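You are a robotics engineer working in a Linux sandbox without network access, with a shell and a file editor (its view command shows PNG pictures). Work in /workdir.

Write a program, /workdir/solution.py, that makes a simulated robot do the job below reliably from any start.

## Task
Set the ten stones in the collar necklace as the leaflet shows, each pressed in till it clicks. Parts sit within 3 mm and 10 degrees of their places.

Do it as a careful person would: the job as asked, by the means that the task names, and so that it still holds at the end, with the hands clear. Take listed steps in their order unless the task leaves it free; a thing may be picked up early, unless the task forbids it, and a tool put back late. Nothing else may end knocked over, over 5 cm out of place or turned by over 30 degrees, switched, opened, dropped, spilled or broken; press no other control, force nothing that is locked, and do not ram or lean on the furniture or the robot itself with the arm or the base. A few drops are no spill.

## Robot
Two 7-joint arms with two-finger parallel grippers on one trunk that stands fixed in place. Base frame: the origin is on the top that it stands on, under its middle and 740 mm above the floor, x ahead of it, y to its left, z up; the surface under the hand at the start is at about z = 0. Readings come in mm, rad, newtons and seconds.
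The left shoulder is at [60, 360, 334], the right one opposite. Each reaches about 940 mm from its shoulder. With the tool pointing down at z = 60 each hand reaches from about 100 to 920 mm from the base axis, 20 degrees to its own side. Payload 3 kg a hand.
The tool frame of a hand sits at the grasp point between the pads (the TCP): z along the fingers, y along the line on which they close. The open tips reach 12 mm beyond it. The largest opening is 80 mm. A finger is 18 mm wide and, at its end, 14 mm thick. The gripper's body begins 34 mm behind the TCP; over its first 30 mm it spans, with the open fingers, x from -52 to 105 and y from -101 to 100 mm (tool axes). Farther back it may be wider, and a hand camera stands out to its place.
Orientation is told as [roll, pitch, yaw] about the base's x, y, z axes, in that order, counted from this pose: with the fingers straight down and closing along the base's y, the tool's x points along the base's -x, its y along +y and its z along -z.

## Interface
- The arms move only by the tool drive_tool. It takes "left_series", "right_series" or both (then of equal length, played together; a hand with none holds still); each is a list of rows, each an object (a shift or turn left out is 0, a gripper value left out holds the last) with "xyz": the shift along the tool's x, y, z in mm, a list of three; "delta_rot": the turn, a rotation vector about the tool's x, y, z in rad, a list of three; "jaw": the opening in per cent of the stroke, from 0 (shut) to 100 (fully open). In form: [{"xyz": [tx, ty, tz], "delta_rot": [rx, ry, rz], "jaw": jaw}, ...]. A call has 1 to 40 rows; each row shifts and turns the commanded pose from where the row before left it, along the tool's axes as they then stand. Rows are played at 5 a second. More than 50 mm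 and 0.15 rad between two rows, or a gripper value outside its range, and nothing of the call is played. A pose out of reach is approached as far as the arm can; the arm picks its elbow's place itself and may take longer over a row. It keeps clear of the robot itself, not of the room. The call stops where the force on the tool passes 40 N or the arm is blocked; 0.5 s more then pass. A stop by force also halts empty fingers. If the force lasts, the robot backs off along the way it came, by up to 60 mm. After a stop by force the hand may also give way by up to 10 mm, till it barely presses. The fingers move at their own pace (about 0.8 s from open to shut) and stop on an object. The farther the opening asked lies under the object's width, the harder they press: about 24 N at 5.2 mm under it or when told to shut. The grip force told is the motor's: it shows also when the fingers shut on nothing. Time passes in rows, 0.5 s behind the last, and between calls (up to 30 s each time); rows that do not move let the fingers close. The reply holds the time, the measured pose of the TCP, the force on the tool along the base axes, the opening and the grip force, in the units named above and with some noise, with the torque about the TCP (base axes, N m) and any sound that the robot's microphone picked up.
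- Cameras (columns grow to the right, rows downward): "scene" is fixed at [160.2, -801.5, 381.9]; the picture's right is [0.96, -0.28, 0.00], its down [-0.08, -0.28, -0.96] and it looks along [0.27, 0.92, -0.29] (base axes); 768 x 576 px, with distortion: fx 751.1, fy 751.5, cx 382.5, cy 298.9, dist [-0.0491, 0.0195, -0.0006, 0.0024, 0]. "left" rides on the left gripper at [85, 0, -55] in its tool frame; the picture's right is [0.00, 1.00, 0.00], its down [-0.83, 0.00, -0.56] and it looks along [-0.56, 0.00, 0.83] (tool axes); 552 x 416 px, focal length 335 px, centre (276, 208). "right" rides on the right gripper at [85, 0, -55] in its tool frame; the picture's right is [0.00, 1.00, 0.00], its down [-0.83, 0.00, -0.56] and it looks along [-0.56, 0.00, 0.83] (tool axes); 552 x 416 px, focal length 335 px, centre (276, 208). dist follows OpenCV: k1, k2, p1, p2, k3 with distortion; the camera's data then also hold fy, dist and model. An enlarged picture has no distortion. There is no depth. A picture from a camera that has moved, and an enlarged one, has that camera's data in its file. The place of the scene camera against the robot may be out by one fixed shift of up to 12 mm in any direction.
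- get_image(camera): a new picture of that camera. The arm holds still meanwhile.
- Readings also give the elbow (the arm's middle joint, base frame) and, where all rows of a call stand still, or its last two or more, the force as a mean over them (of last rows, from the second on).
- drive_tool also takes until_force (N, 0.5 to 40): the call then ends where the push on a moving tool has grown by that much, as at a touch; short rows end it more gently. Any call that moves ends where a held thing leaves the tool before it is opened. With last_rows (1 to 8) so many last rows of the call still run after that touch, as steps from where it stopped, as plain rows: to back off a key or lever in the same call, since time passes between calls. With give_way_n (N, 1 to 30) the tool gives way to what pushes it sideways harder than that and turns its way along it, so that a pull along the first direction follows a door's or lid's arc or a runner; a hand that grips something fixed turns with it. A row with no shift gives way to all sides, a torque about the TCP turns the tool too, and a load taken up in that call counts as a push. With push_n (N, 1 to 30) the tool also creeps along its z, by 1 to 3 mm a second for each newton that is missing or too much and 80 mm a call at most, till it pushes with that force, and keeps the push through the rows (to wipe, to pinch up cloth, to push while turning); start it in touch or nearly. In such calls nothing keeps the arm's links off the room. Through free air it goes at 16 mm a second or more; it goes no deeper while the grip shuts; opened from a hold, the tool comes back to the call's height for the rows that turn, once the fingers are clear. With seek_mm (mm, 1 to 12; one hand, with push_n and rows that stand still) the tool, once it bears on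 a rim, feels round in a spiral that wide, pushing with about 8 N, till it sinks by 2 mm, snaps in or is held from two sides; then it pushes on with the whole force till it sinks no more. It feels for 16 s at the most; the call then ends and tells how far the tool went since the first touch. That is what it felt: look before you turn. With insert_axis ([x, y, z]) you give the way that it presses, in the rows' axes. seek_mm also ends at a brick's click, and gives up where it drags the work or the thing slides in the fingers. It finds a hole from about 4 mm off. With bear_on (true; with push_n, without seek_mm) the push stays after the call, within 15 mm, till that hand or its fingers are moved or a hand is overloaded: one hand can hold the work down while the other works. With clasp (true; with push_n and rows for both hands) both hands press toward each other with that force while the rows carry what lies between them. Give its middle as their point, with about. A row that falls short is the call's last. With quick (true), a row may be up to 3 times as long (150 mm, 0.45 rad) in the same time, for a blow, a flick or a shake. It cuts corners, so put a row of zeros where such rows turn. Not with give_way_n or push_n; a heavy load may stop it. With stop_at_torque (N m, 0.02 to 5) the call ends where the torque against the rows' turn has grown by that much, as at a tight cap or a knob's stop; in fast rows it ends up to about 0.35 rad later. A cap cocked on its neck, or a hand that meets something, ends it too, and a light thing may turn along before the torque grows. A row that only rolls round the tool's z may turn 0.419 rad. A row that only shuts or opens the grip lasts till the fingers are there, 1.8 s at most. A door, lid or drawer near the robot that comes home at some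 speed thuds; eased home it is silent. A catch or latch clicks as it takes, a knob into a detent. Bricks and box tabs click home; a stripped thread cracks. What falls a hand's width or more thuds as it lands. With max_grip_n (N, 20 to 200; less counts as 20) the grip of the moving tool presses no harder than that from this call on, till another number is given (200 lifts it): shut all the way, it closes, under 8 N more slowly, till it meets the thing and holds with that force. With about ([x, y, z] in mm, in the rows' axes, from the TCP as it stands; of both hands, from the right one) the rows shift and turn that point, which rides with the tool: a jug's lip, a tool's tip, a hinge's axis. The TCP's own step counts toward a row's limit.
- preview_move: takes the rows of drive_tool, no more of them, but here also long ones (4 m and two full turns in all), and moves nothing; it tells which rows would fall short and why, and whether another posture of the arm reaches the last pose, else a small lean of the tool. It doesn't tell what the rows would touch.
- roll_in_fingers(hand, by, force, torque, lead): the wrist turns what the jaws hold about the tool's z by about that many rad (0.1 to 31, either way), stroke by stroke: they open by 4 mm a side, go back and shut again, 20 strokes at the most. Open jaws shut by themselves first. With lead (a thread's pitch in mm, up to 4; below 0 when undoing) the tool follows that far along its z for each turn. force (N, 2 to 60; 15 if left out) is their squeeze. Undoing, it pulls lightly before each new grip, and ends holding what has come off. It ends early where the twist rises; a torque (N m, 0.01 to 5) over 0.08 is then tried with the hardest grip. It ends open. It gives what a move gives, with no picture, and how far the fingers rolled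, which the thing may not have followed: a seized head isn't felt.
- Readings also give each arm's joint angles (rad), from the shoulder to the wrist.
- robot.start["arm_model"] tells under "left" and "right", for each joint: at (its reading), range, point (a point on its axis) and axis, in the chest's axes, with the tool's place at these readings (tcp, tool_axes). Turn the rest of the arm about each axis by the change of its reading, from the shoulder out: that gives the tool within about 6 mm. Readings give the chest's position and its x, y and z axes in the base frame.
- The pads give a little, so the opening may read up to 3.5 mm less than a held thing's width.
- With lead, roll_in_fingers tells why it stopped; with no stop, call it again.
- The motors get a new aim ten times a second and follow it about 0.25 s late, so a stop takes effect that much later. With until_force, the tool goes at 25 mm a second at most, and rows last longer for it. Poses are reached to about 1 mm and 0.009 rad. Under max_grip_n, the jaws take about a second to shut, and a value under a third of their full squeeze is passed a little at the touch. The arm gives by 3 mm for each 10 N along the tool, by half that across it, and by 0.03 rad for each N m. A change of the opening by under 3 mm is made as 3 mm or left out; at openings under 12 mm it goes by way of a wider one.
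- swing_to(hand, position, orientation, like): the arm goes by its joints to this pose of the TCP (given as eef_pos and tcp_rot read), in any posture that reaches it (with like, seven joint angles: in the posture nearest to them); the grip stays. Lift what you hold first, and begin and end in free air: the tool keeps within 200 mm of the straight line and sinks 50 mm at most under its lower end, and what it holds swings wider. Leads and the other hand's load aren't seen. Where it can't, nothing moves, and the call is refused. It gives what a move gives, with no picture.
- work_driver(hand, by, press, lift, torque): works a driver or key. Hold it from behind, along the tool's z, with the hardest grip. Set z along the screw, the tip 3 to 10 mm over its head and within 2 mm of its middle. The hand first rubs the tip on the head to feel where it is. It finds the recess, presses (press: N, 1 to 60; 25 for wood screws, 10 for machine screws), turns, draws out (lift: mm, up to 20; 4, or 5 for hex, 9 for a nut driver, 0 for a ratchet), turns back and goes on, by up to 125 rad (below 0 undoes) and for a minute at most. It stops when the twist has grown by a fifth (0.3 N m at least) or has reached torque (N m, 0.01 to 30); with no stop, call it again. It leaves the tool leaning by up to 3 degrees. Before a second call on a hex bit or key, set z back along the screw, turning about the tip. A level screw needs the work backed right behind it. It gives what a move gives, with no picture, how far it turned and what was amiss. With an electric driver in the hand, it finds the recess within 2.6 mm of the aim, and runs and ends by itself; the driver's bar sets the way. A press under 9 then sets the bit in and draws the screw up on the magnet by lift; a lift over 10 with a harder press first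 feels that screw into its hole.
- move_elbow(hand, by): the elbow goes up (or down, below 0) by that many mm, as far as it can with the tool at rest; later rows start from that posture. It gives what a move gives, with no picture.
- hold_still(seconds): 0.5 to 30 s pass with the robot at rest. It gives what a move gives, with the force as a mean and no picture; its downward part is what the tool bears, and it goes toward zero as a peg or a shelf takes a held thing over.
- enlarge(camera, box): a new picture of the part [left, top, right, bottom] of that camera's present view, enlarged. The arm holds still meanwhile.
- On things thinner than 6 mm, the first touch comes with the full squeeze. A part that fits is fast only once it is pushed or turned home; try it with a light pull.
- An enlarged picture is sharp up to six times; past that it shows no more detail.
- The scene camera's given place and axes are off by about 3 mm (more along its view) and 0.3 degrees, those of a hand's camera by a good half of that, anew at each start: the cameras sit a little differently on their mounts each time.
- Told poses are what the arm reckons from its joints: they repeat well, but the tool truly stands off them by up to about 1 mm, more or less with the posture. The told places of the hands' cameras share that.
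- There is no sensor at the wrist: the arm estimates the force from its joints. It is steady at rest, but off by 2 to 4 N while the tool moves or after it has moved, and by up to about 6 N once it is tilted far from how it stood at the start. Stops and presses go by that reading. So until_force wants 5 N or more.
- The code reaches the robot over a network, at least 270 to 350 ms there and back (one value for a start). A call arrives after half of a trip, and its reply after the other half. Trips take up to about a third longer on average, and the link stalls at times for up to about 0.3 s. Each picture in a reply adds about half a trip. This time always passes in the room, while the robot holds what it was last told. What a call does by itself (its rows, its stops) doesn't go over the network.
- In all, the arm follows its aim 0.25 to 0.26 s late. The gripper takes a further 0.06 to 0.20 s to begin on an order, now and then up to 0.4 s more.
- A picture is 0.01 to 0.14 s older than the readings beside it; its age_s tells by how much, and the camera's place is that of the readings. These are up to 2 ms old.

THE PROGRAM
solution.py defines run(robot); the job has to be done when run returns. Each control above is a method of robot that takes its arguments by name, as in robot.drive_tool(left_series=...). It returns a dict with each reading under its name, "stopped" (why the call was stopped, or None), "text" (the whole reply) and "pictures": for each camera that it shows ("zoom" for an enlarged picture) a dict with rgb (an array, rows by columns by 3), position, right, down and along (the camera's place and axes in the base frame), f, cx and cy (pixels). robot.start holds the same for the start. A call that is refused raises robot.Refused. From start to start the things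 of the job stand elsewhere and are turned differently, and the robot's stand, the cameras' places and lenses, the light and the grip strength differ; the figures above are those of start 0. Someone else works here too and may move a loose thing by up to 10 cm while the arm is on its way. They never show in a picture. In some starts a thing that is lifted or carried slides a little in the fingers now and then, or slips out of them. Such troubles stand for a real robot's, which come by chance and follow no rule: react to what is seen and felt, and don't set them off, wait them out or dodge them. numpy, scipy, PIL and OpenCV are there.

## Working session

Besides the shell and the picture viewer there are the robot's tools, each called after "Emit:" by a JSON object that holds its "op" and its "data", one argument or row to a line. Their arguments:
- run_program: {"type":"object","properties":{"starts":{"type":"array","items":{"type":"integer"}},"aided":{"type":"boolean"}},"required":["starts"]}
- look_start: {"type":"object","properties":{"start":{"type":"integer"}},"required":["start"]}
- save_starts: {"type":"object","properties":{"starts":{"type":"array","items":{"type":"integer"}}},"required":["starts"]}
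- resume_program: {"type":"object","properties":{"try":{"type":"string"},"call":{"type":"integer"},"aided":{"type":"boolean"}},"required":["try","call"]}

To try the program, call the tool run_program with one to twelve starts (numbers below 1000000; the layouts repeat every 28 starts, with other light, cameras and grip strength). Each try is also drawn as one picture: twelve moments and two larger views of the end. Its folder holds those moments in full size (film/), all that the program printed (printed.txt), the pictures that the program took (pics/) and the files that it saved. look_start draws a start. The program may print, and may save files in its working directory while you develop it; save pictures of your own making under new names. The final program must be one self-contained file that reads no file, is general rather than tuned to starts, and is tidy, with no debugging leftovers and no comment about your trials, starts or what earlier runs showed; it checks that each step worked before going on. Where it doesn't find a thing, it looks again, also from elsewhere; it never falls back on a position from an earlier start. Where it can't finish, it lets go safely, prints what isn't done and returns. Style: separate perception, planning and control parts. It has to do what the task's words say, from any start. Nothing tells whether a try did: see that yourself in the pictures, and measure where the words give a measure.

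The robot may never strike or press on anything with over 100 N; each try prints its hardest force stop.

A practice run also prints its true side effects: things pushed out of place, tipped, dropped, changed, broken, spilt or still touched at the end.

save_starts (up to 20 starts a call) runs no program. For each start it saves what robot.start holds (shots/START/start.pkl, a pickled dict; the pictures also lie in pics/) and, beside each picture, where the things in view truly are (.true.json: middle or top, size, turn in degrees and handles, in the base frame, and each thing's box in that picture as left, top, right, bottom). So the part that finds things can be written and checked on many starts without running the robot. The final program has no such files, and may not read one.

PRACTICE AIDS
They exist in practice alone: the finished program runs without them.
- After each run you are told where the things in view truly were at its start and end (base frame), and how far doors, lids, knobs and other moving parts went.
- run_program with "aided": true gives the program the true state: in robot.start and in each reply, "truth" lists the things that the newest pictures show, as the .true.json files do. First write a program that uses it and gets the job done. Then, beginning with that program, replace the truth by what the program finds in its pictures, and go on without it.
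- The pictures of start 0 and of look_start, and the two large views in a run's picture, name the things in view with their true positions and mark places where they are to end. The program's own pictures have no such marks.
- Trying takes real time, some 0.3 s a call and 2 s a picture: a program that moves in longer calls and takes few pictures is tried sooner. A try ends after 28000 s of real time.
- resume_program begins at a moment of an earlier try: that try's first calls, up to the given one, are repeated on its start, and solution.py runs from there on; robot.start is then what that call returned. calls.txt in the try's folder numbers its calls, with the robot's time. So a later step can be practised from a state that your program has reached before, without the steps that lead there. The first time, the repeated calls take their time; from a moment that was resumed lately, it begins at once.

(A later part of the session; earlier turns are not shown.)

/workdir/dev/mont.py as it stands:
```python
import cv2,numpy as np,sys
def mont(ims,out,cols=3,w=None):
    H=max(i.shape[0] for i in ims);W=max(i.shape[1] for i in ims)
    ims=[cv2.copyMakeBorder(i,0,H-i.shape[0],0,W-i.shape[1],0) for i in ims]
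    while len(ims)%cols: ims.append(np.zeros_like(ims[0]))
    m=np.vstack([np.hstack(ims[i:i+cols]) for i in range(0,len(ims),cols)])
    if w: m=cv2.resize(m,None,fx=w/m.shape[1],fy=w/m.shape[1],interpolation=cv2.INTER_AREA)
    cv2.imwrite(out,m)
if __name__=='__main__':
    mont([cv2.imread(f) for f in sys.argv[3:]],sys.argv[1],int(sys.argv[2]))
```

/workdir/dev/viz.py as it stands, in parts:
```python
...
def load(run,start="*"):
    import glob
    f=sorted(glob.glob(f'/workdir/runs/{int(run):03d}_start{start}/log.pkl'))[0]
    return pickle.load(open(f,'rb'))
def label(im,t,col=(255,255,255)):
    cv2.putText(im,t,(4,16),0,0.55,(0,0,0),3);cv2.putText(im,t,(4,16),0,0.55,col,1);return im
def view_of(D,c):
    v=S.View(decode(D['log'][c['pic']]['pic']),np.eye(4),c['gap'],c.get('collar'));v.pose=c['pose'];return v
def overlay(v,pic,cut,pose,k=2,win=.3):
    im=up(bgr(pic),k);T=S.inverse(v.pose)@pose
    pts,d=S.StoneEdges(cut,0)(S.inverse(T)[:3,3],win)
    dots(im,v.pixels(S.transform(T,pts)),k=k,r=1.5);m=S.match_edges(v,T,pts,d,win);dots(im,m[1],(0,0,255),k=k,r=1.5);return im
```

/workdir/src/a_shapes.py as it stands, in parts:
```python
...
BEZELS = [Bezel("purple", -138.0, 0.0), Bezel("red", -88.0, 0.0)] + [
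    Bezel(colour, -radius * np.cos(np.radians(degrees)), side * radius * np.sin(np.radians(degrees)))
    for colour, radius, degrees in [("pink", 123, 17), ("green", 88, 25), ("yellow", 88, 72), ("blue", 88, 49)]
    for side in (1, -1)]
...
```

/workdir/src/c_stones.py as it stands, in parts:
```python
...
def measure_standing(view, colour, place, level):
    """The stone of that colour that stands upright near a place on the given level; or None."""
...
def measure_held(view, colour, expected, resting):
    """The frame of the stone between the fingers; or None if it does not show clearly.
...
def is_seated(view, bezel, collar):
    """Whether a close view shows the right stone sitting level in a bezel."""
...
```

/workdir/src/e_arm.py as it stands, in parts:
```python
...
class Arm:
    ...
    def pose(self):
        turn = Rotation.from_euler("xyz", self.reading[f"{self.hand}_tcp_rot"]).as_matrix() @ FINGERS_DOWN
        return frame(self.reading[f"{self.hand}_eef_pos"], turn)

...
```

```bash
cd /workdir && cat src/f_task.py
```

```text
# ======================================================================================
# Control: both arms at the bench
# ======================================================================================

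# Places (x, sideways) and forward leans from which a hand looks over its half of the bench.
LOOKOUTS = [(330, 170, 0.2), (300, 170, 0.75), (440, 330, 0.3), (400, 60, 0.45), (330, 330, 0.7)]
# Points of the collar that a hand looks at to set its camera right, and its yaws there.
CALIBRATION_VIEWS = [(-70, 0, 0.6), (-75, 45, -0.2), (-75, -45, -0.2), (-70, 0, -1.3)]
# The sides from which a hand looks at a place, each with the yaws that will do.
VIEWING_YAWS = [(0, 0.5, -0.5), (1.9, 1.3, 0.8), (-1.9, -1.3, -0.8), (3.1, 2.6, -2.6)]


def lookout_station(hand, x, sideways, lean):
    return np.array([x, SIDES[hand] * sideways, HIGH_LEVEL, 0, lean, 0], float)


def parking(hand):
    return np.array([500, SIDES[hand] * 360, 420, 0, 0, 0], float)


class Worker:
    """Moves the arms about the bench, one at a time, and finds what is on it."""

    def __init__(self, robot):
        self.arms = {hand: Arm(robot, hand) for hand in SIDES}
        self.bench = None

    def route(self, arm, end, opening=None):
        """A way for the arm to a station that clears the bench and the robot; or None."""
        if arm.kinematics.posture(end) is None:
            return None
        paths = routes(arm.station, end, self.bench.spots[0] - [60, 0, 0])
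        return next((path for path in paths if self.bench.is_clear(path) and arm.can_follow(path, opening)), None)

    def travel(self, arm, end, **options):
        path = self.route(arm, end)
        if path is None:
            raise Trouble(f"the {arm.hand} hand has no clear way")
        arm.follow(path[1:], **options)

    def rise(self, arm):
        """Lift the empty hand to where it can travel."""
        if arm.station[2] < TRAVEL_LEVEL:
            arm.follow([at_level(arm.station, TRAVEL_LEVEL)])
        arm.straighten()

    def park(self, arm):
        if not np.allclose(arm.station, parking(arm.hand)):
            self.rise(arm)
            self.travel(arm, parking(arm.hand))

    def make_ready(self, arm):
        """Park the other arm, and lift this one."""
        for other in self.arms.values():
            if other is not arm:
                self.park(other)
        self.rise(arm)

    def go_if_free(self, arm, station):
        """Bring the empty hand to a station. Gives whether there was a way."""
        if station is None or self.bench.body_gap(station) < 8 or arm.kinematics.posture(station) is None:
            return False
        self.make_ready(arm)
        path = self.route(arm, station)
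        if path is not None:
            arm.follow(path[1:], opening=FULL_OPENING)
        return path is not None

    def go_and_view(self, place, reaches, yaws):
        """Bring a hand's camera to look at a place. Gives the arm, or None if none can."""
        arms = sorted(self.arms.values(), key=lambda arm: abs(distance(place, SHOULDERS[arm.hand]) - 450))
        for arm, reach, yaw in product(arms, reaches, yaws):
            if self.go_if_free(arm, wound(arm.hand, station_frame(viewing_station(place, yaw, reach)))):
                return arm
        return None

    def get_bearings(self):
        """Find the collar and the leaflet, and set each hand's camera right on the collar."""
        for arm in self.arms.values():
            top = at_level(arm.station, max(arm.station[2], HIGH_LEVEL))
            arm.follow([top, parking(arm.hand)], opening=FULL_OPENING)
        views = []
        for lookout in LOOKOUTS:
            for arm in self.arms.values():
                arm.straighten()
                arm.follow([lookout_station(arm.hand, *lookout)])
                views.append(arm.picture())
                arm.follow([parking(arm.hand)])
            collar, leaflet = find_collar(views[-2:]), find_leaflet(views)
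            if collar is None or leaflet is None:
                continue
            note("collar", collar[:2, 3], np.degrees(yaw_of(collar)), "leaflet", leaflet[:2, 3], np.degrees(yaw_of(leaflet)))
            self.bench = Bench(collar, leaflet)
            if all(self.calibrate(arm) for arm in self.arms.values()):
                return
            self.leave()
        raise Trouble("the collar or its leaflet is not to be made out")

    def calibrate(self, arm):
        """Find the collar as this hand sees it, and how its camera sits. Gives whether that worked."""
        arm.collar, arm.mount = None, np.eye(4)
        parts = transform(self.bench.collar, at_height([[-108, 0], [-55, 62], [-55, -62]], PLATE_TOP))
        wide_views, close_views = [], []
        for x, y, yaw in CALIBRATION_VIEWS:
            target = transform(self.bench.collar, [x, y * SIDES[arm.hand], PLATE_TOP])
            if self.go_if_free(arm, viewing_station(target, yaw * SIDES[arm.hand], 190)):
                wide_views.append(arm.picture())
                close_views += [arm.close_up(part, 110) for part in parts]
        fit = fit_collar_and_mount(wide_views, close_views, self.bench.collar) if len(wide_views) > 1 else None
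        if fit is not None:
            arm.collar, arm.mount = fit
            self.bench.collar = arm.collar
            note("calibrated", arm.hand, len(wide_views), arm.collar[:2, 3].round(2), np.degrees(yaw_of(arm.collar)).round(2), arm.mount[:3, 3].round(2), (turn_between(np.eye(4), arm.mount) * 1000).round(1))
        return fit is not None

    def look_around(self, arm):
        """Note the standing stones that the hand's camera sees and that are not known yet.

        Gives the colours and places of other new things that may be stones.
        """
        bench, view, unclear = self.bench, arm.picture(), []
        for colour in CUTS:
            for place in sightings(view, colour, bench.level_at):
                if not bench.is_news(colour, place):
                    continue
                level = bench.level_at(place)
                stone = None if level == PLATE_TOP else measure_standing(arm.close_up(place, 60), colour, place, level)
                if stone is None:
                    unclear.append((colour, place))
                else:
                    bench.record(stone)
        return unclear

    def inspect(self, colour, place):
        """Look at a place from several sides, and note the stone that lies there, however it does."""
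        views = []
        for yaws in VIEWING_YAWS:
            arm = self.go_and_view(place, (170, 260), yaws) if len(views) < 3 else None
            if arm is not None:
                views.append(arm.close_up(place, 70))
        pose = measure_fallen(views, colour, place)
        if pose is None:
            return
        level = self.bench.level_at(transform(pose, CUTS[colour].middle))
        if tilt_of(pose) < 0.12 and abs(pose[2, 3] - level) < 2 and level != PLATE_TOP:
            self.bench.record(Stone(colour, flat_frame(*pose[:2, 3], level, yaw_of(pose))))
        else:
            self.bench.record(Stone(colour, pose, stands=False))

    def outlooks(self, first_at=None):
        """Bring a hand to one outlook after another: round a given place, then over the whole bench."""
        for yaws in VIEWING_YAWS if first_at is not None else ():
            arm = self.go_and_view(np.r_[first_at[:2], PAD_TOP], (280, 340), yaws)
            if arm is not None:
                yield arm
        for lookout, arm in product(LOOKOUTS, reversed(self.arms.values())):
            if self.go_if_free(arm, lookout_station(arm.hand, *lookout)):
                yield arm

    def survey(self):
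        """Look over the bench till all the stones are found."""
        for arm in self.outlooks():
            self.look_around(arm)
            if not any(self.bench.lacks(colour) for colour in CUTS):
                return

    def search(self, colour, last_seen):
        """Look for a stone that is lost, and closely at all that may be it."""
        inspected = []
        for arm in self.outlooks(last_seen):
            for seen, place in self.look_around(arm):
                if seen == colour and self.bench.lacks(colour) and all(distance(place, old) > 8 for old in inspected):
                    inspected.append(place)
                    self.inspect(colour, place)
            if not self.bench.lacks(colour):
                return

    def leave(self):
        for arm in self.arms.values():
            self.park(arm)


# ======================================================================================
# Control: the job
# ======================================================================================

APPROACH_HEIGHT, HOVER_HEIGHT = 26.0, 13.0
# How far below its seat a stone is commanded, in turn, till it clicks: about 14 to 33 N.
PRESS_DEPTHS = (5.5, 8.0, 10.5, 12.5)
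SHUT_GAP = 11.0
ATTEMPTS, GRIPS_TO_PREVIEW = 10, 40


class Setter(Worker):
    """Takes the stones and sets them."""

    def __init__(self, robot):
        super().__init__(robot)
        self.last_seen = None
        self.tried = []

    # ---- taking a stone and putting it down

    def is_untried(self, grip):
        return not any(grip.hand == old.hand and grip.style == old.style and distance(grip.station, old.station) < 4
                       and abs(grip.station[5] - old.station[5]) < 0.3 for old in self.tried)

    def choose_grip(self, bezel):
        """A stone for the bezel, a grip on it, and the way to just above that."""
        seat = transform(self.bench.collar, bezel.seat[:3, 3])
        for stone in sorted(self.bench.stones(bezel.colour), key=lambda stone: distance(stone.middle, seat)):
            grips = (grip for grip in plan_grips(self.bench, stone, bezel) if self.is_untried(grip)
                     and self.arms[grip.hand].kinematics.posture(grip.station) is not None)
            for grip in islice(grips, GRIPS_TO_PREVIEW):
                self.make_ready(self.arms[grip.hand])
                path = self.route(self.arms[grip.hand], grip.station, grip.opening)
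                if path is not None:
                    note("grip", grip.hand, grip.station.round(2), round(grip.width, 1), grip.opening, round(grip.cost, 2), len(path), "" if grip.style.high else grip.style)
                    return stone, grip, path[1:-1] + [raised(grip.station, APPROACH_HEIGHT)]
        raise Trouble("there is no such stone that a hand can get at")

    def confirm(self, arm, stone):
        """Measure a stone again from close by, and look for others that have come near it."""
        view = arm.close_up(stone.middle, 60)
        if stone.stands:
            seen = measure_standing(view, stone.colour, stone.middle, stone.pose[2, 3])
            if seen is not None:
                turn = wrapped(seen.bearing - stone.bearing, 2 * np.pi / stone.cut.symmetry)
                seen.pose = flat_frame(*seen.pose[:3, 3], stone.bearing + turn)
        else:
            pose = still_lies(view, stone)
            seen = None if pose is None else replace(stone, pose=pose)
        self.bench.loose.remove(stone)
        if seen is not None:
            self.bench.record(seen)
        self.look_around(arm)
        if seen not in self.bench.loose:
            raise Trouble("the stone is no longer where it was")
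        return seen

    def pick(self, bezel):
        """Take a stone for the bezel. Gives the arm that holds it, and its grip."""
        stone, planned, path = self.choose_grip(bezel)
        arm, self.last_seen = self.arms[planned.hand], stone.middle
        self.tried.append(planned)
        arm.follow(path, opening=planned.opening)
        stone = self.confirm(arm, stone)
        grip = make_grip(self.bench, stone, planned.hand, planned.turn, planned.style)
        if grip is None or distance(grip.station, arm.station) > 8 or abs(grip.station[5] - arm.station[5]) > 0.3:
            raise Trouble("the stone needs another grip")
        path = [raised(grip.station, APPROACH_HEIGHT), grip.station]
        if not arm.can_follow([arm.station] + path, grip.opening):
            raise Trouble("the stone needs another grip")
        arm.follow(path[:1], opening=grip.opening)
        arm.follow(path[1:], step=5, until_force=12)
        arm.set_jaws(0)
        self.bench.loose.remove(stone)
        arm.held = Stone(stone.colour, frame((0, -grip.style.side, 0)) @ inverse(arm.pose) @ stone.pose)
        note("gap", arm.gap, "width", round(grip.width, 1), "force", arm.reading[f"{arm.hand}_finger_force"])
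        self.measure_hold(arm, resting=True)
        return arm, grip

    def measure_hold(self, arm, resting=False):
        """See how the stone sits in the fingers. Gives whether that showed."""
        if arm.gap < SHUT_GAP:
            raise Trouble("the stone is not in the fingers")
        stone = arm.held
        view = arm.close_up(transform(arm.pose, stone.middle), 44)
        seen = measure_held(view, stone.colour, arm.pose @ stone.pose, resting)
        if seen is not None:
            stone.pose = inverse(arm.pose) @ seen
        return seen is not None

    def let_go(self, arm):
        """Take the load off, open the fingers a little and lift them clear."""
        arm.push_to(max(arm.pose[2, 3], arm.station[2]), step=4)
        arm.set_jaws(arm.gap + 6.5)
        arm.held = None
        arm.follow([raised(arm.station, 25)], step=10)

    def put_down(self, arm):
        """Stand the held stone on the pad inside the neck, or lay it there as upright as can be."""
        stone = arm.held
        for station in islice(plan_releases(self.bench, arm.hand, stone, arm.gap + 1.5, arm.station[5]), 20):
            path = self.route(arm, station)
            if path is None:
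                continue
            arm.follow(path[1:-1] + [raised(station, 10)], step=25)
            arm.push_to(station[2] - 0.5)
            pose = station_frame(station) @ stone.pose
            self.last_seen = transform(pose, stone.cut.middle)
            note("put down", station.round(2), "tilt", round(tilt_of(pose), 2))
            if tilt_of(pose) < 0.15:
                self.bench.record(Stone(stone.colour, flat_frame(*pose[:2, 3], PAD_TOP, yaw_of(pose))))
            self.let_go(arm)
            return
        raise Trouble("the stone cannot be put down")

    def empty_hands(self):
        """Put down what a hand still holds; note where it was if the stone has slipped out."""
        for arm in self.arms.values():
            if arm.held is None:
                continue
            arm.play([STILL] * 5)
            if arm.gap < SHUT_GAP:
                self.last_seen, arm.held = arm.station[:3], None
                arm.set_jaws(25)
            else:
                self.put_down(arm)

    # ---- setting a stone

    def settings(self, arm, bezel, collar):
        """The stations that put the held stone into its seat, best first."""
        settings = plan_settings(self.bench, arm.hand, bezel.seats(collar), arm.held.pose, arm.gap + 1.5)
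        stations = [station for _, station in settings if arm.kinematics.posture(station) is not None]
        if not stations or inverse(arm.held.pose)[2, 3] > GRIP_HEIGHT + 3:
            raise Trouble("the stone cannot be set as it sits in the fingers")
        return stations

    def aim(self, arm, bezel):
        """Hold the stone over its bezel and look at both. Gives the station that seats it."""
        self.travel(arm, raised(self.settings(arm, bezel, arm.collar)[0], HOVER_HEIGHT), step=25)
        if not self.measure_hold(arm):
            raise Trouble("the stone has shifted in the fingers")
        seat = transform(arm.collar, bezel.seat[:3, 3])
        collar = refit_collar(arm.close_up(seat, 100), arm.collar, self.bench.empty, seat)
        station = min(self.settings(arm, bezel, collar), key=lambda station: abs(station[5] - arm.station[5]))
        if abs(station[5] - arm.station[5]) > 0.3:
            raise Trouble("the stone has shifted in the fingers")
        return station

    def insert(self, arm, bezel):
        """Lower the held stone into its bezel. Gives the station that seats it."""
        for offset in (0.0, 0.0, 1.2, -1.2):
            station = self.aim(arm, bezel)
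            station[:2] += offset * heading(station[5])
            arm.follow([raised(station, HOVER_HEIGHT - 3)])
            arm.settle(raised(station, 5.5))
            short = arm.push_to(station[2] - 0.5) - 0.5
            note("entry", station.round(2), "short", round(short, 2), arm.lag[:2].round(2), arm.reading[f"{arm.hand}_ft_force"])
            if arm.gap < SHUT_GAP:
                raise Trouble("the stone is not in the fingers")
            if short < 2.6:
                return station
            arm.follow([raised(station, HOVER_HEIGHT)], step=5)
        raise Trouble("the stone does not go into its bezel")

    def press(self, arm, seated_z):
        """Press harder and harder till the stone clicks. Gives whether it did."""
        for depth in PRESS_DEPTHS:
            if not arm.heard_click:
                short = arm.push_to(seated_z - depth) - depth
                note("press", depth, round(short, 2), arm.lag[:2].round(2), arm.reading[f"{arm.hand}_ft_force"], arm.sounds)
        return arm.heard_click

    def press_on_top(self, arm, bezel):
        """Press a stone that stands in its bezel with the shut fingertips. Gives whether it clicked."""
        top = transform(arm.collar @ bezel.seat, bezel.cut.middle * [1, 1, 2])
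        station = np.r_[top + [0, 0, FINGER_TIP], 0, 0, arm.station[5]]
        arm.follow([at_level(arm.station, station[2] + 12), raised(station, 12)])
        arm.set_jaws(0)
        clicked = self.press(arm, station[2])
        arm.follow([raised(station, 12)], step=4)
        arm.set_jaws(30)
        return clicked

    def shows_seated(self, arm, bezel):
        middle = transform(arm.collar @ bezel.seat, bezel.cut.middle)
        return is_seated(arm.close_up(middle, 50), bezel, arm.collar)

    def place(self, arm, bezel):
        """Set the held stone, and check that it clicked and sits right."""
        yaw = self.settings(arm, bezel, arm.collar)[0][5]
        self.travel(arm, np.r_[self.bench.spots[0, :2], TRAVEL_LEVEL, 0, 0, yaw], step=25)
        if not self.measure_hold(arm):
            raise Trouble("the stone has shifted in the fingers")
        arm.sounds = ""
        station = self.insert(arm, bezel)
        self.last_seen = station[:3]
        clicked = self.press(arm, station[2])
        self.let_go(arm)
        seated = self.shows_seated(arm, bezel)
        if seated and not clicked:
            clicked = self.press_on_top(arm, bezel)
        if not clicked:
            raise Trouble("the stone did not click")
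        if not seated:
            note("NOT SEATED")
        self.bench.filled.append(bezel)

    def set_stone(self, bezel):
        """Set one stone. After a step that fails, put it down or find it, and start over."""
        self.tried = []
        for _ in range(ATTEMPTS):
            try:
                self.empty_hands()
                if self.bench.lacks(bezel.colour):
                    self.search(bezel.colour, self.last_seen)
                arm, grip = self.pick(bezel)
                if grip.style.high:
                    self.place(arm, bezel)
                    self.last_seen = None
                    return
            except Trouble as trouble:
                print(f"{bezel}: {trouble}")


def run(robot):
    setter = Setter(robot)
    setter.get_bearings()
    setter.survey()
    for bezel in BEZELS:
        note("-----", bezel)
        setter.set_stone(bezel)
    setter.empty_hands()
    setter.leave()
    print("not set:", [str(bezel) for bezel in setter.bench.empty])
```

```bash
cd /workdir && ls runs | tail -20 && cat > dev/o1.py <<'EOF'
from viz import *
import glob
S.note=lambda *a: print('   ',*a) if VERB else None
VERB=False
for run,start in [(12,'*'),(13,24),(13,9),(13,5)]:
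    D=load(run,start)
    res={}
    for c in D['calls']:
        fn=c['fn']
        if fn not in('measure_standing','measure_held','is_seated'): continue
        v=view_of(D,c)
        out=[]
        S.note=lambda *a: out.append(a)
        a=c['args']
        if fn=='measure_standing':
            r=S.measure_standing(v,*a)
            if out: res.setdefault(fn,[]).append((out[-1][-1], r is not None, c['out'] is not None, None if r is None or c['out'] is None else round(np.linalg.norm(r.pose[:3,3]-c['out'][:3,3]),2)))
        elif fn=='measure_held':
            r=S.measure_held(v,a[0],a[1],False)
            res.setdefault(fn,[]).append((out[-1][-1], r is not None, c['out'] is not None, None if r is None or c['out'] is None else round(np.linalg.norm(r[:3,3]-c['out'][:3,3]),2)))
        else:
            r=S.is_seated(v,S.BEZELS[a[0]],a[1])
            res.setdefault(fn,[]).append((out[-1][-2], bool(r), bool(c['out']),None))
    for k,x in res.items():
        print(run,start,k,' '.join(f"{s:.2f}{'' if n else 'X'}{'' if o else 'x'}{'' if d is None else '/%.1f'%d}" for s,n,o,d in x))
EOF
cd dev && time python3 o1.py 2>&1 | cut -c1-600
```

```text
002_start1
004_start9
005_start9
006_start9
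007_start9
008_start9
009_start9
010_start9
011_start3
011_start9
012_start3
012_start9
013_start14
013_start18
013_start24
013_start4
013_start5
013_start9
014_start18
12 * measure_held 0.93/0.1 0.94/0.1 0.93/0.0 0.91/0.1 0.91/0.0 0.89/0.3 0.90/0.0 0.89/0.1 0.92/0.6 0.90/0.1 0.87/0.1 0.84/0.9 0.88/1.2 0.92/0.4 0.93/0.4 0.90/0.7 0.92/0.5 0.91/0.2 0.89/0.0 0.91/0.7 0.92/0.3 0.90/0.0 0.93/0.0 0.92/0.1 0.91/0.7 0.93/0.7 0.94/0.1 0.92/0.1
12 * is_seated 0.95 0.94 0.97 0.96 0.92 0.88 0.95 0.95 0.98 0.96
13 24 measure_held 0.91/0.2 0.91/0.3 0.92/0.0 0.94/0.4 0.90/0.1 0.90/0.0 0.88/0.4 0.91/0.7 0.90/0.1 0.89/0.2 0.87/0.5 0.93/0.0 0.94/0.0 0.88/0.4 0.95/0.2 0.93/0.4 0.86/0.4 0.84/0.4
13 24 is_seated 0.91 0.87 0.96 0.96 0.84 0.92 0.95 0.95 0.99
13 9 measure_held 0.91/0.3 0.86/0.1 0.96/0.6 0.94/0.0 0.91/0.9 0.91/0.3 0.89/0.5 0.88/0.3 0.90/0.0 0.91/2.0
13 9 is_seated 0.96 0.94 0.98 0.99 0.91
13 5 measure_held 0.75/0.8 0.94/1.6 0.85/0.0 0.86/0.7 0.90/0.1 0.89/0.0 0.91/0.1 0.90/0.1 0.88/0.0 0.91/0.4 0.91/0.0 0.90/0.0 0.91/0.5 0.94/0.5 0.84/0.2 0.85/0.1 0.89/0.1
13 5 is_seated 0.95 0.90 0.97
real	0m2.675s
user	0m2.637s
sys	0m0.213s
```

View /workdir/start0/pics/000_scene.png

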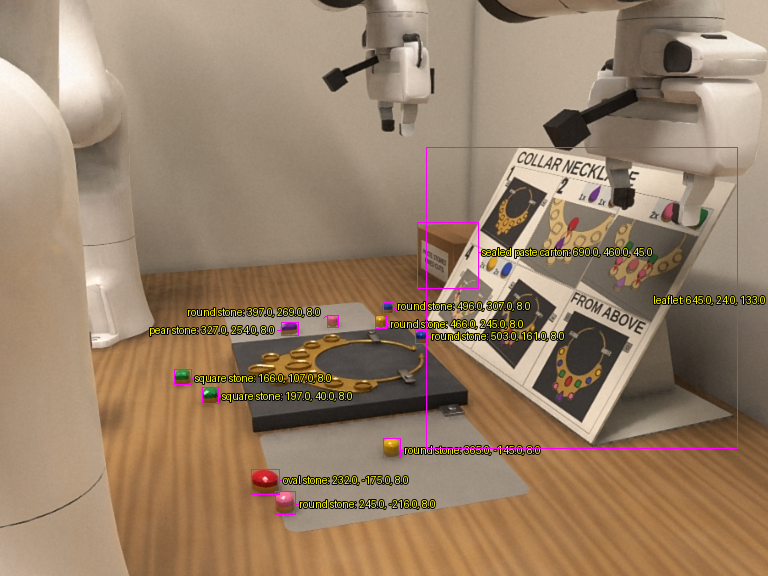

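```bash
cd /workdir && cat > dev/o2.py <<'EOF'
from viz import *
import glob
for run,start in [(12,3),(13,24),(13,9),(13,5),(13,18),(13,14),(13,4)]:
    D=load(run,start)
    res=[]
    for c in D['calls']:
        fn=c['fn']
        if fn!='measure_lying': continue
        v=view_of(D,c)
        out=[]
        S.note=lambda *a: out.append(a)
        a=c['args']
        r=S.measure_standing(v,*a[:3])
        o=c['out']
        if isinstance(o,S.Stone) or hasattr(o,'pose'): o=o.pose
        res.append((a[0][0],out[-1][-2:] if out else None, r is not None, o is not None, None if r is None or o is None else round(np.linalg.norm(r.pose[:2,3]-o[:2,3]),2)))
    print(run,start,' '.join(f"{k}:{'-' if s is None else '%.1f,%.2f'%s}{'' if n else 'X'}{'' if o else 'x'}{'' if d is None else '/%.1f'%d}" for k,s,n,o,d in res))
EOF
cd dev && time python3 o2.py 2>&1 | cut -c1-900
```

```text
12 3 r:0.1,0.88/0.0 g:0.1,0.72/0.1 g:0.1,0.88/0.1 p:0.1,0.91/0.0 p:0.2,0.75/0.0 y:0.3,0.82/0.0 b:0.2,0.84/0.0 p:0.1,0.77/0.0 b:0.2,0.75/0.0 p:0.0,0.85x y:0.4,0.67/0.0 p:0.1,0.58/0.0 p:0.0,0.93/0.0 r:0.1,0.92/0.0 p:0.1,0.93/0.0 p:0.1,0.87/0.0 g:0.1,0.84/0.0 g:0.1,0.88/0.0 y:0.1,0.87/0.0 y:0.2,0.88/0.0 b:0.1,0.95/0.0 b:0.1,0.94/0.0
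13 24 r:0.1,0.58/0.0 g:0.9,0.41Xx b:0.1,0.50/0.0 g:1.0,0.45Xx p:0.1,0.81/0.0 y:0.5,0.92/0.0 g:0.3,0.59/0.0 p:0.3,0.86/0.0 b:0.2,0.85/0.1 p:0.5,0.85/0.0 g:0.2,0.26Xx y:0.3,0.83/0.1 p:1.9,0.37Xx g:0.4,0.71/0.1 r:0.2,0.82/0.0 p:-Xx p:-Xx r:0.2,0.80/0.0 p:0.1,0.94/0.1 r:0.1,0.97/0.0 p:0.1,0.93/0.0 p:0.1,0.95/0.0 g:-Xx g:0.3,0.78/0.1 y:4.3,0.33Xx g:2.4,0.20Xx g:4.2,0.13Xx g:0.1,0.86/0.0 y:0.7,1.00/0.0 y:0.7,0.97/0.1 b:0.1,0.89/0.0 b:0.1,0.94/0.0
13 9 p:0.1,0.78/0.0 g:0.2,0.64/0.0 y:0.7,0.82/0.0 b:0.1,0.77/0.0 g:0.2,0.67/0.0 p:0.1,0.80/0.0 y:0.4,0.88/0.0 b:0.1,0.61/0.0 r:0.3,0.86/0.0 p:0.1,0.75/0.0 p:0.1,0.95/0.0 r:0.1,0.89/0.0 r:0.1,0.90/0.0 p:-Xx p:0.1,0.85/0.0 p:0.1,0.91/0.0 y:0.1,0.35x p:0.1,0.95/0.0 g:0.1,0.86/0.0 g:0.1,0.82/0.0 y:1.6,0.18Xx
13 5 p:0.2,0.92/0.0 r:0.1,0.87/0.0 p:0.1,0.65/0.0 y:0.2,0.77/0.2 g:0.1,0.61/0.1 p:0.1,0.79/0.0 y:0.5,0.81/0.0 b:0.1,0.92/0.0 g:0.3,0.73/0.0 b:0.2,0.81/0.0 p:0.1,0.94/0.0 p:-Xx p:0.0,0.81/0.2 p:0.1,0.96/0.0 y:1.6,0.27Xx y:4.5,0.18Xx y:1.4,0.29Xx y:2.4,0.21Xx y:2.1,0.18Xx y:2.3,0.15Xx y:1.6,0.19Xx y:1.6,0.18Xx y:2.2,0.11Xx y:2.4,0.36Xx y:1.9,0.28Xx y:2.4,0.50Xx y:2.5,0.22Xx p:0.1,0.84/0.0 y:0.0,0.05Xx y:2.3,0.20Xx y:2.0,0.22Xx y:1.1,0.15Xx y:2.4,0.32Xx y:2.5,0.19Xx y:1.8,0.29Xx y:1.9,0.27Xx y:2.6,0.23Xx y:2.1,0.20Xx y:2.7,0.19Xx y:2.0,0.16Xx p:0.1,0.96/0.0 g:0.0,0.60x y:1.4,0.20Xx y:1.6,0.20Xx y:1.5,0.30Xx y:2.5,0.19Xx y:2.0,0.22Xx y:2.4,0.13Xx y:1.4,0.29Xx y:1.7,0.20Xx y:2.3,0.11Xx y:2.3,0.36Xx y:1.9,0.22Xx y:2.6,0.36Xx y:2.5,0.26Xx p:0.1,0.92/0.0 y:1.7,0.32Xx y:3.7,0.28Xx y:1.9,0.17Xx y:2.5,0.14Xx y:1.9,0.16Xx y:2.7,0.28Xx y:2.3,0.18Xx y:2.2,0.26Xx y:0.8,0.28Xx y:1.7,0.16Xx y:1.9,0.11Xx 
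13 18 r:0.2,0.93x g:0.1,0.63/0.0 y:0.6,0.86/0.0 b:0.1,0.80/0.0 p:0.1,0.82/0.0 p:0.1,0.71/0.0 y:0.3,0.79/0.0 r:0.3,0.90/0.0 p:0.3,0.83/0.0 g:0.3,0.74/0.0 b:0.1,0.82/0.0 p:0.1,0.94/0.0 r:0.1,0.92/0.0 p:-Xx p:0.1,0.85/0.0 p:0.0,0.93/0.0 y:2.3,0.26Xx p:0.1,0.91/0.0 g:0.2,0.88/0.0 g:0.1,0.90/0.0 y:0.1,0.89/0.0 y:0.8,0.99/0.0 b:0.0,0.97/0.0
13 14 r:0.1,0.73/0.0 g:0.1,0.78/0.0 p:0.1,0.57/0.0 y:0.4,0.78/0.0 b:0.1,0.75/0.1 g:0.1,0.78/0.0 p:0.1,0.87/0.0 y:0.3,0.78/0.0 p:0.4,0.95/0.0 b:0.3,0.81/0.0 p:0.1,0.93/0.1 r:0.1,0.86/0.0 p:0.1,0.90/0.0 p:0.0,0.89/0.0 p:0.0,0.87/0.0 b:0.0,0.75x g:0.1,0.84/0.0 b:0.0,0.97/0.9 g:0.1,0.90/0.0 y:0.7,0.92/0.1 y:0.6,0.92/0.1 b:0.0,0.92/0.0
13 4 g:0.1,0.78/0.0 p:0.1,0.87/0.0 y:1.0,0.84/0.0 y:0.2,0.77/0.0 p:0.1,0.86/0.0 p:0.1,0.77/0.0 b:0.2,0.87/0.0 r:0.3,0.84/0.1 g:0.3,0.75/0.0 b:0.2,0.69/0.0 p:0.1,0.96/0.0 r:0.1,0.92/0.0 p:0.0,0.90/0.0 p:0.0,0.94/0.0 g:0.1,0.89/0.0 g:0.1,0.87/0.0 y:0.1,0.96/0.0 y:0.2,0.91/0.0 p:0.0,0.29Xx b:0.1,0.97/0.0 b:0.2,0.94/0.0
real	0m17.429s
user	0m17.410s
sys	0m0.184s
```

```bash
cd /workdir && cat > dev/o3.py <<'EOF'
from viz import *
import glob,json,time
S.note=lambda *a: None
from itertools import islice
order=['red','purple','green','blue','yellow','pink','green','blue','yellow','pink']
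def truth(n):
    T={}
    st=pickle.load(open(f'/workdir/shots/{n}/start.pkl','rb'))
    fs=glob.glob(f'/workdir/shots/{n}/pics/*.true.json')
    things=[]
    for f in fs:
        for t in json.load(open(f))['things']:
            if not any(t['name']==u['name'] and np.allclose(t['centre'],u['centre'],atol=.5) for u in things): things.append(t)
    return st,things
if __name__=='__main__':
    st,things=truth(18)
    for t in things: print({k:v for k,v in t.items() if k in('name','centre','yaw','tilt','size','colour')})
EOF
cd dev && python3 o3.py | cut -c1-200
```

```text
{'name': 'oval stone', 'centre': [202.0, -275.0, 8.0], 'size': [21.0, 28.0, 16.0], 'yaw': 73.0, 'tilt': 0}
{'name': 'pear stone', 'centre': [353.0, 269.0, 8.0], 'size': [19.0, 28.0, 16.0], 'yaw': -14.0, 'tilt': 0}
{'name': 'square stone', 'centre': [178.0, 205.0, 8.0], 'size': [18.0, 18.0, 16.0], 'yaw': 38.0, 'tilt': 0}
{'name': 'round stone', 'centre': [281.0, -111.0, 8.0], 'size': [17.0, 17.0, 16.0], 'yaw': 93.0, 'tilt': 0}
{'name': 'round stone', 'centre': [322.0, 331.0, 8.0], 'size': [17.0, 17.0, 16.0], 'yaw': 0.0, 'tilt': 0}
{'name': 'round stone', 'centre': [67.0, -53.0, 8.0], 'size': [17.0, 17.0, 16.0], 'yaw': 56.0, 'tilt': 0}
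{'name': 'square stone', 'centre': [414.0, -123.0, 8.0], 'size': [18.0, 18.0, 16.0], 'yaw': -38.0, 'tilt': 0}
{'name': 'round stone', 'centre': [181.0, 342.0, 8.0], 'size': [17.0, 17.0, 16.0], 'yaw': 128.0, 'tilt': 0}
{'name': 'round stone', 'centre': [458.0, -70.0, 8.0], 'size': [17.0, 17.0, 16.0], 'yaw': -112.0, 'tilt': 0}
{'name': 'round stone', 'centre': [292.0, 254.0, 8.0], 'size': [17.0, 17.0, 16.0], 'yaw': -132.0, 'tilt': 0}
{'name': 'leaflet', 'centre': [610.0, 31.0, 133.0], 'size': [420.0, 193.0, 265.0], 'yaw': -88.0, 'tilt': 0}
{'name': 'sealed paste carton', 'centre': [640.0, 460.0, 45.0], 'size': [160.0, 120.0, 90.0], 'yaw': -86.0, 'tilt': 0}
```

```bash
cd /workdir && cat > dev/o2b.py <<'EOF'
from viz import *
import glob
ims=[]
for run,start in [(12,3),(13,24),(13,9),(13,5),(13,18),(13,14),(13,4)]:
    D=load(run,start)
    for c in D['calls']:
        fn=c['fn']
        if fn!='measure_lying': continue
        if c['out'] is not None and not (start==14 and c['args'][0]=='blue'): continue
        v=view_of(D,c)
        out=[]
        S.note=lambda *a: out.append(a)
        a=c['args']
        r=S.measure_standing(v,*a[:3])
        if r is None: continue
        im=overlay(v,D['log'][c['pic']]['pic'],r.cut,r.pose,k=1)
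        ims.append(label(im,f"{start} {a[0]} {out[-1][2]} {out[-1][-2:]}"))
print(len(ims))
while len(ims)%3: ims.append(ims[0]*0)
cv2.imwrite('/tmp/a.png',np.vstack([np.hstack([cv2.resize(i,(552,416)) for i in ims[k:k+3]]) for k in range(0,len(ims),3)]))
EOF
cd dev && time python3 o2b.py 2>&1 | cut -c1-900
```

```text
9
real	0m5.406s
user	0m5.506s
sys	0m0.084s
```

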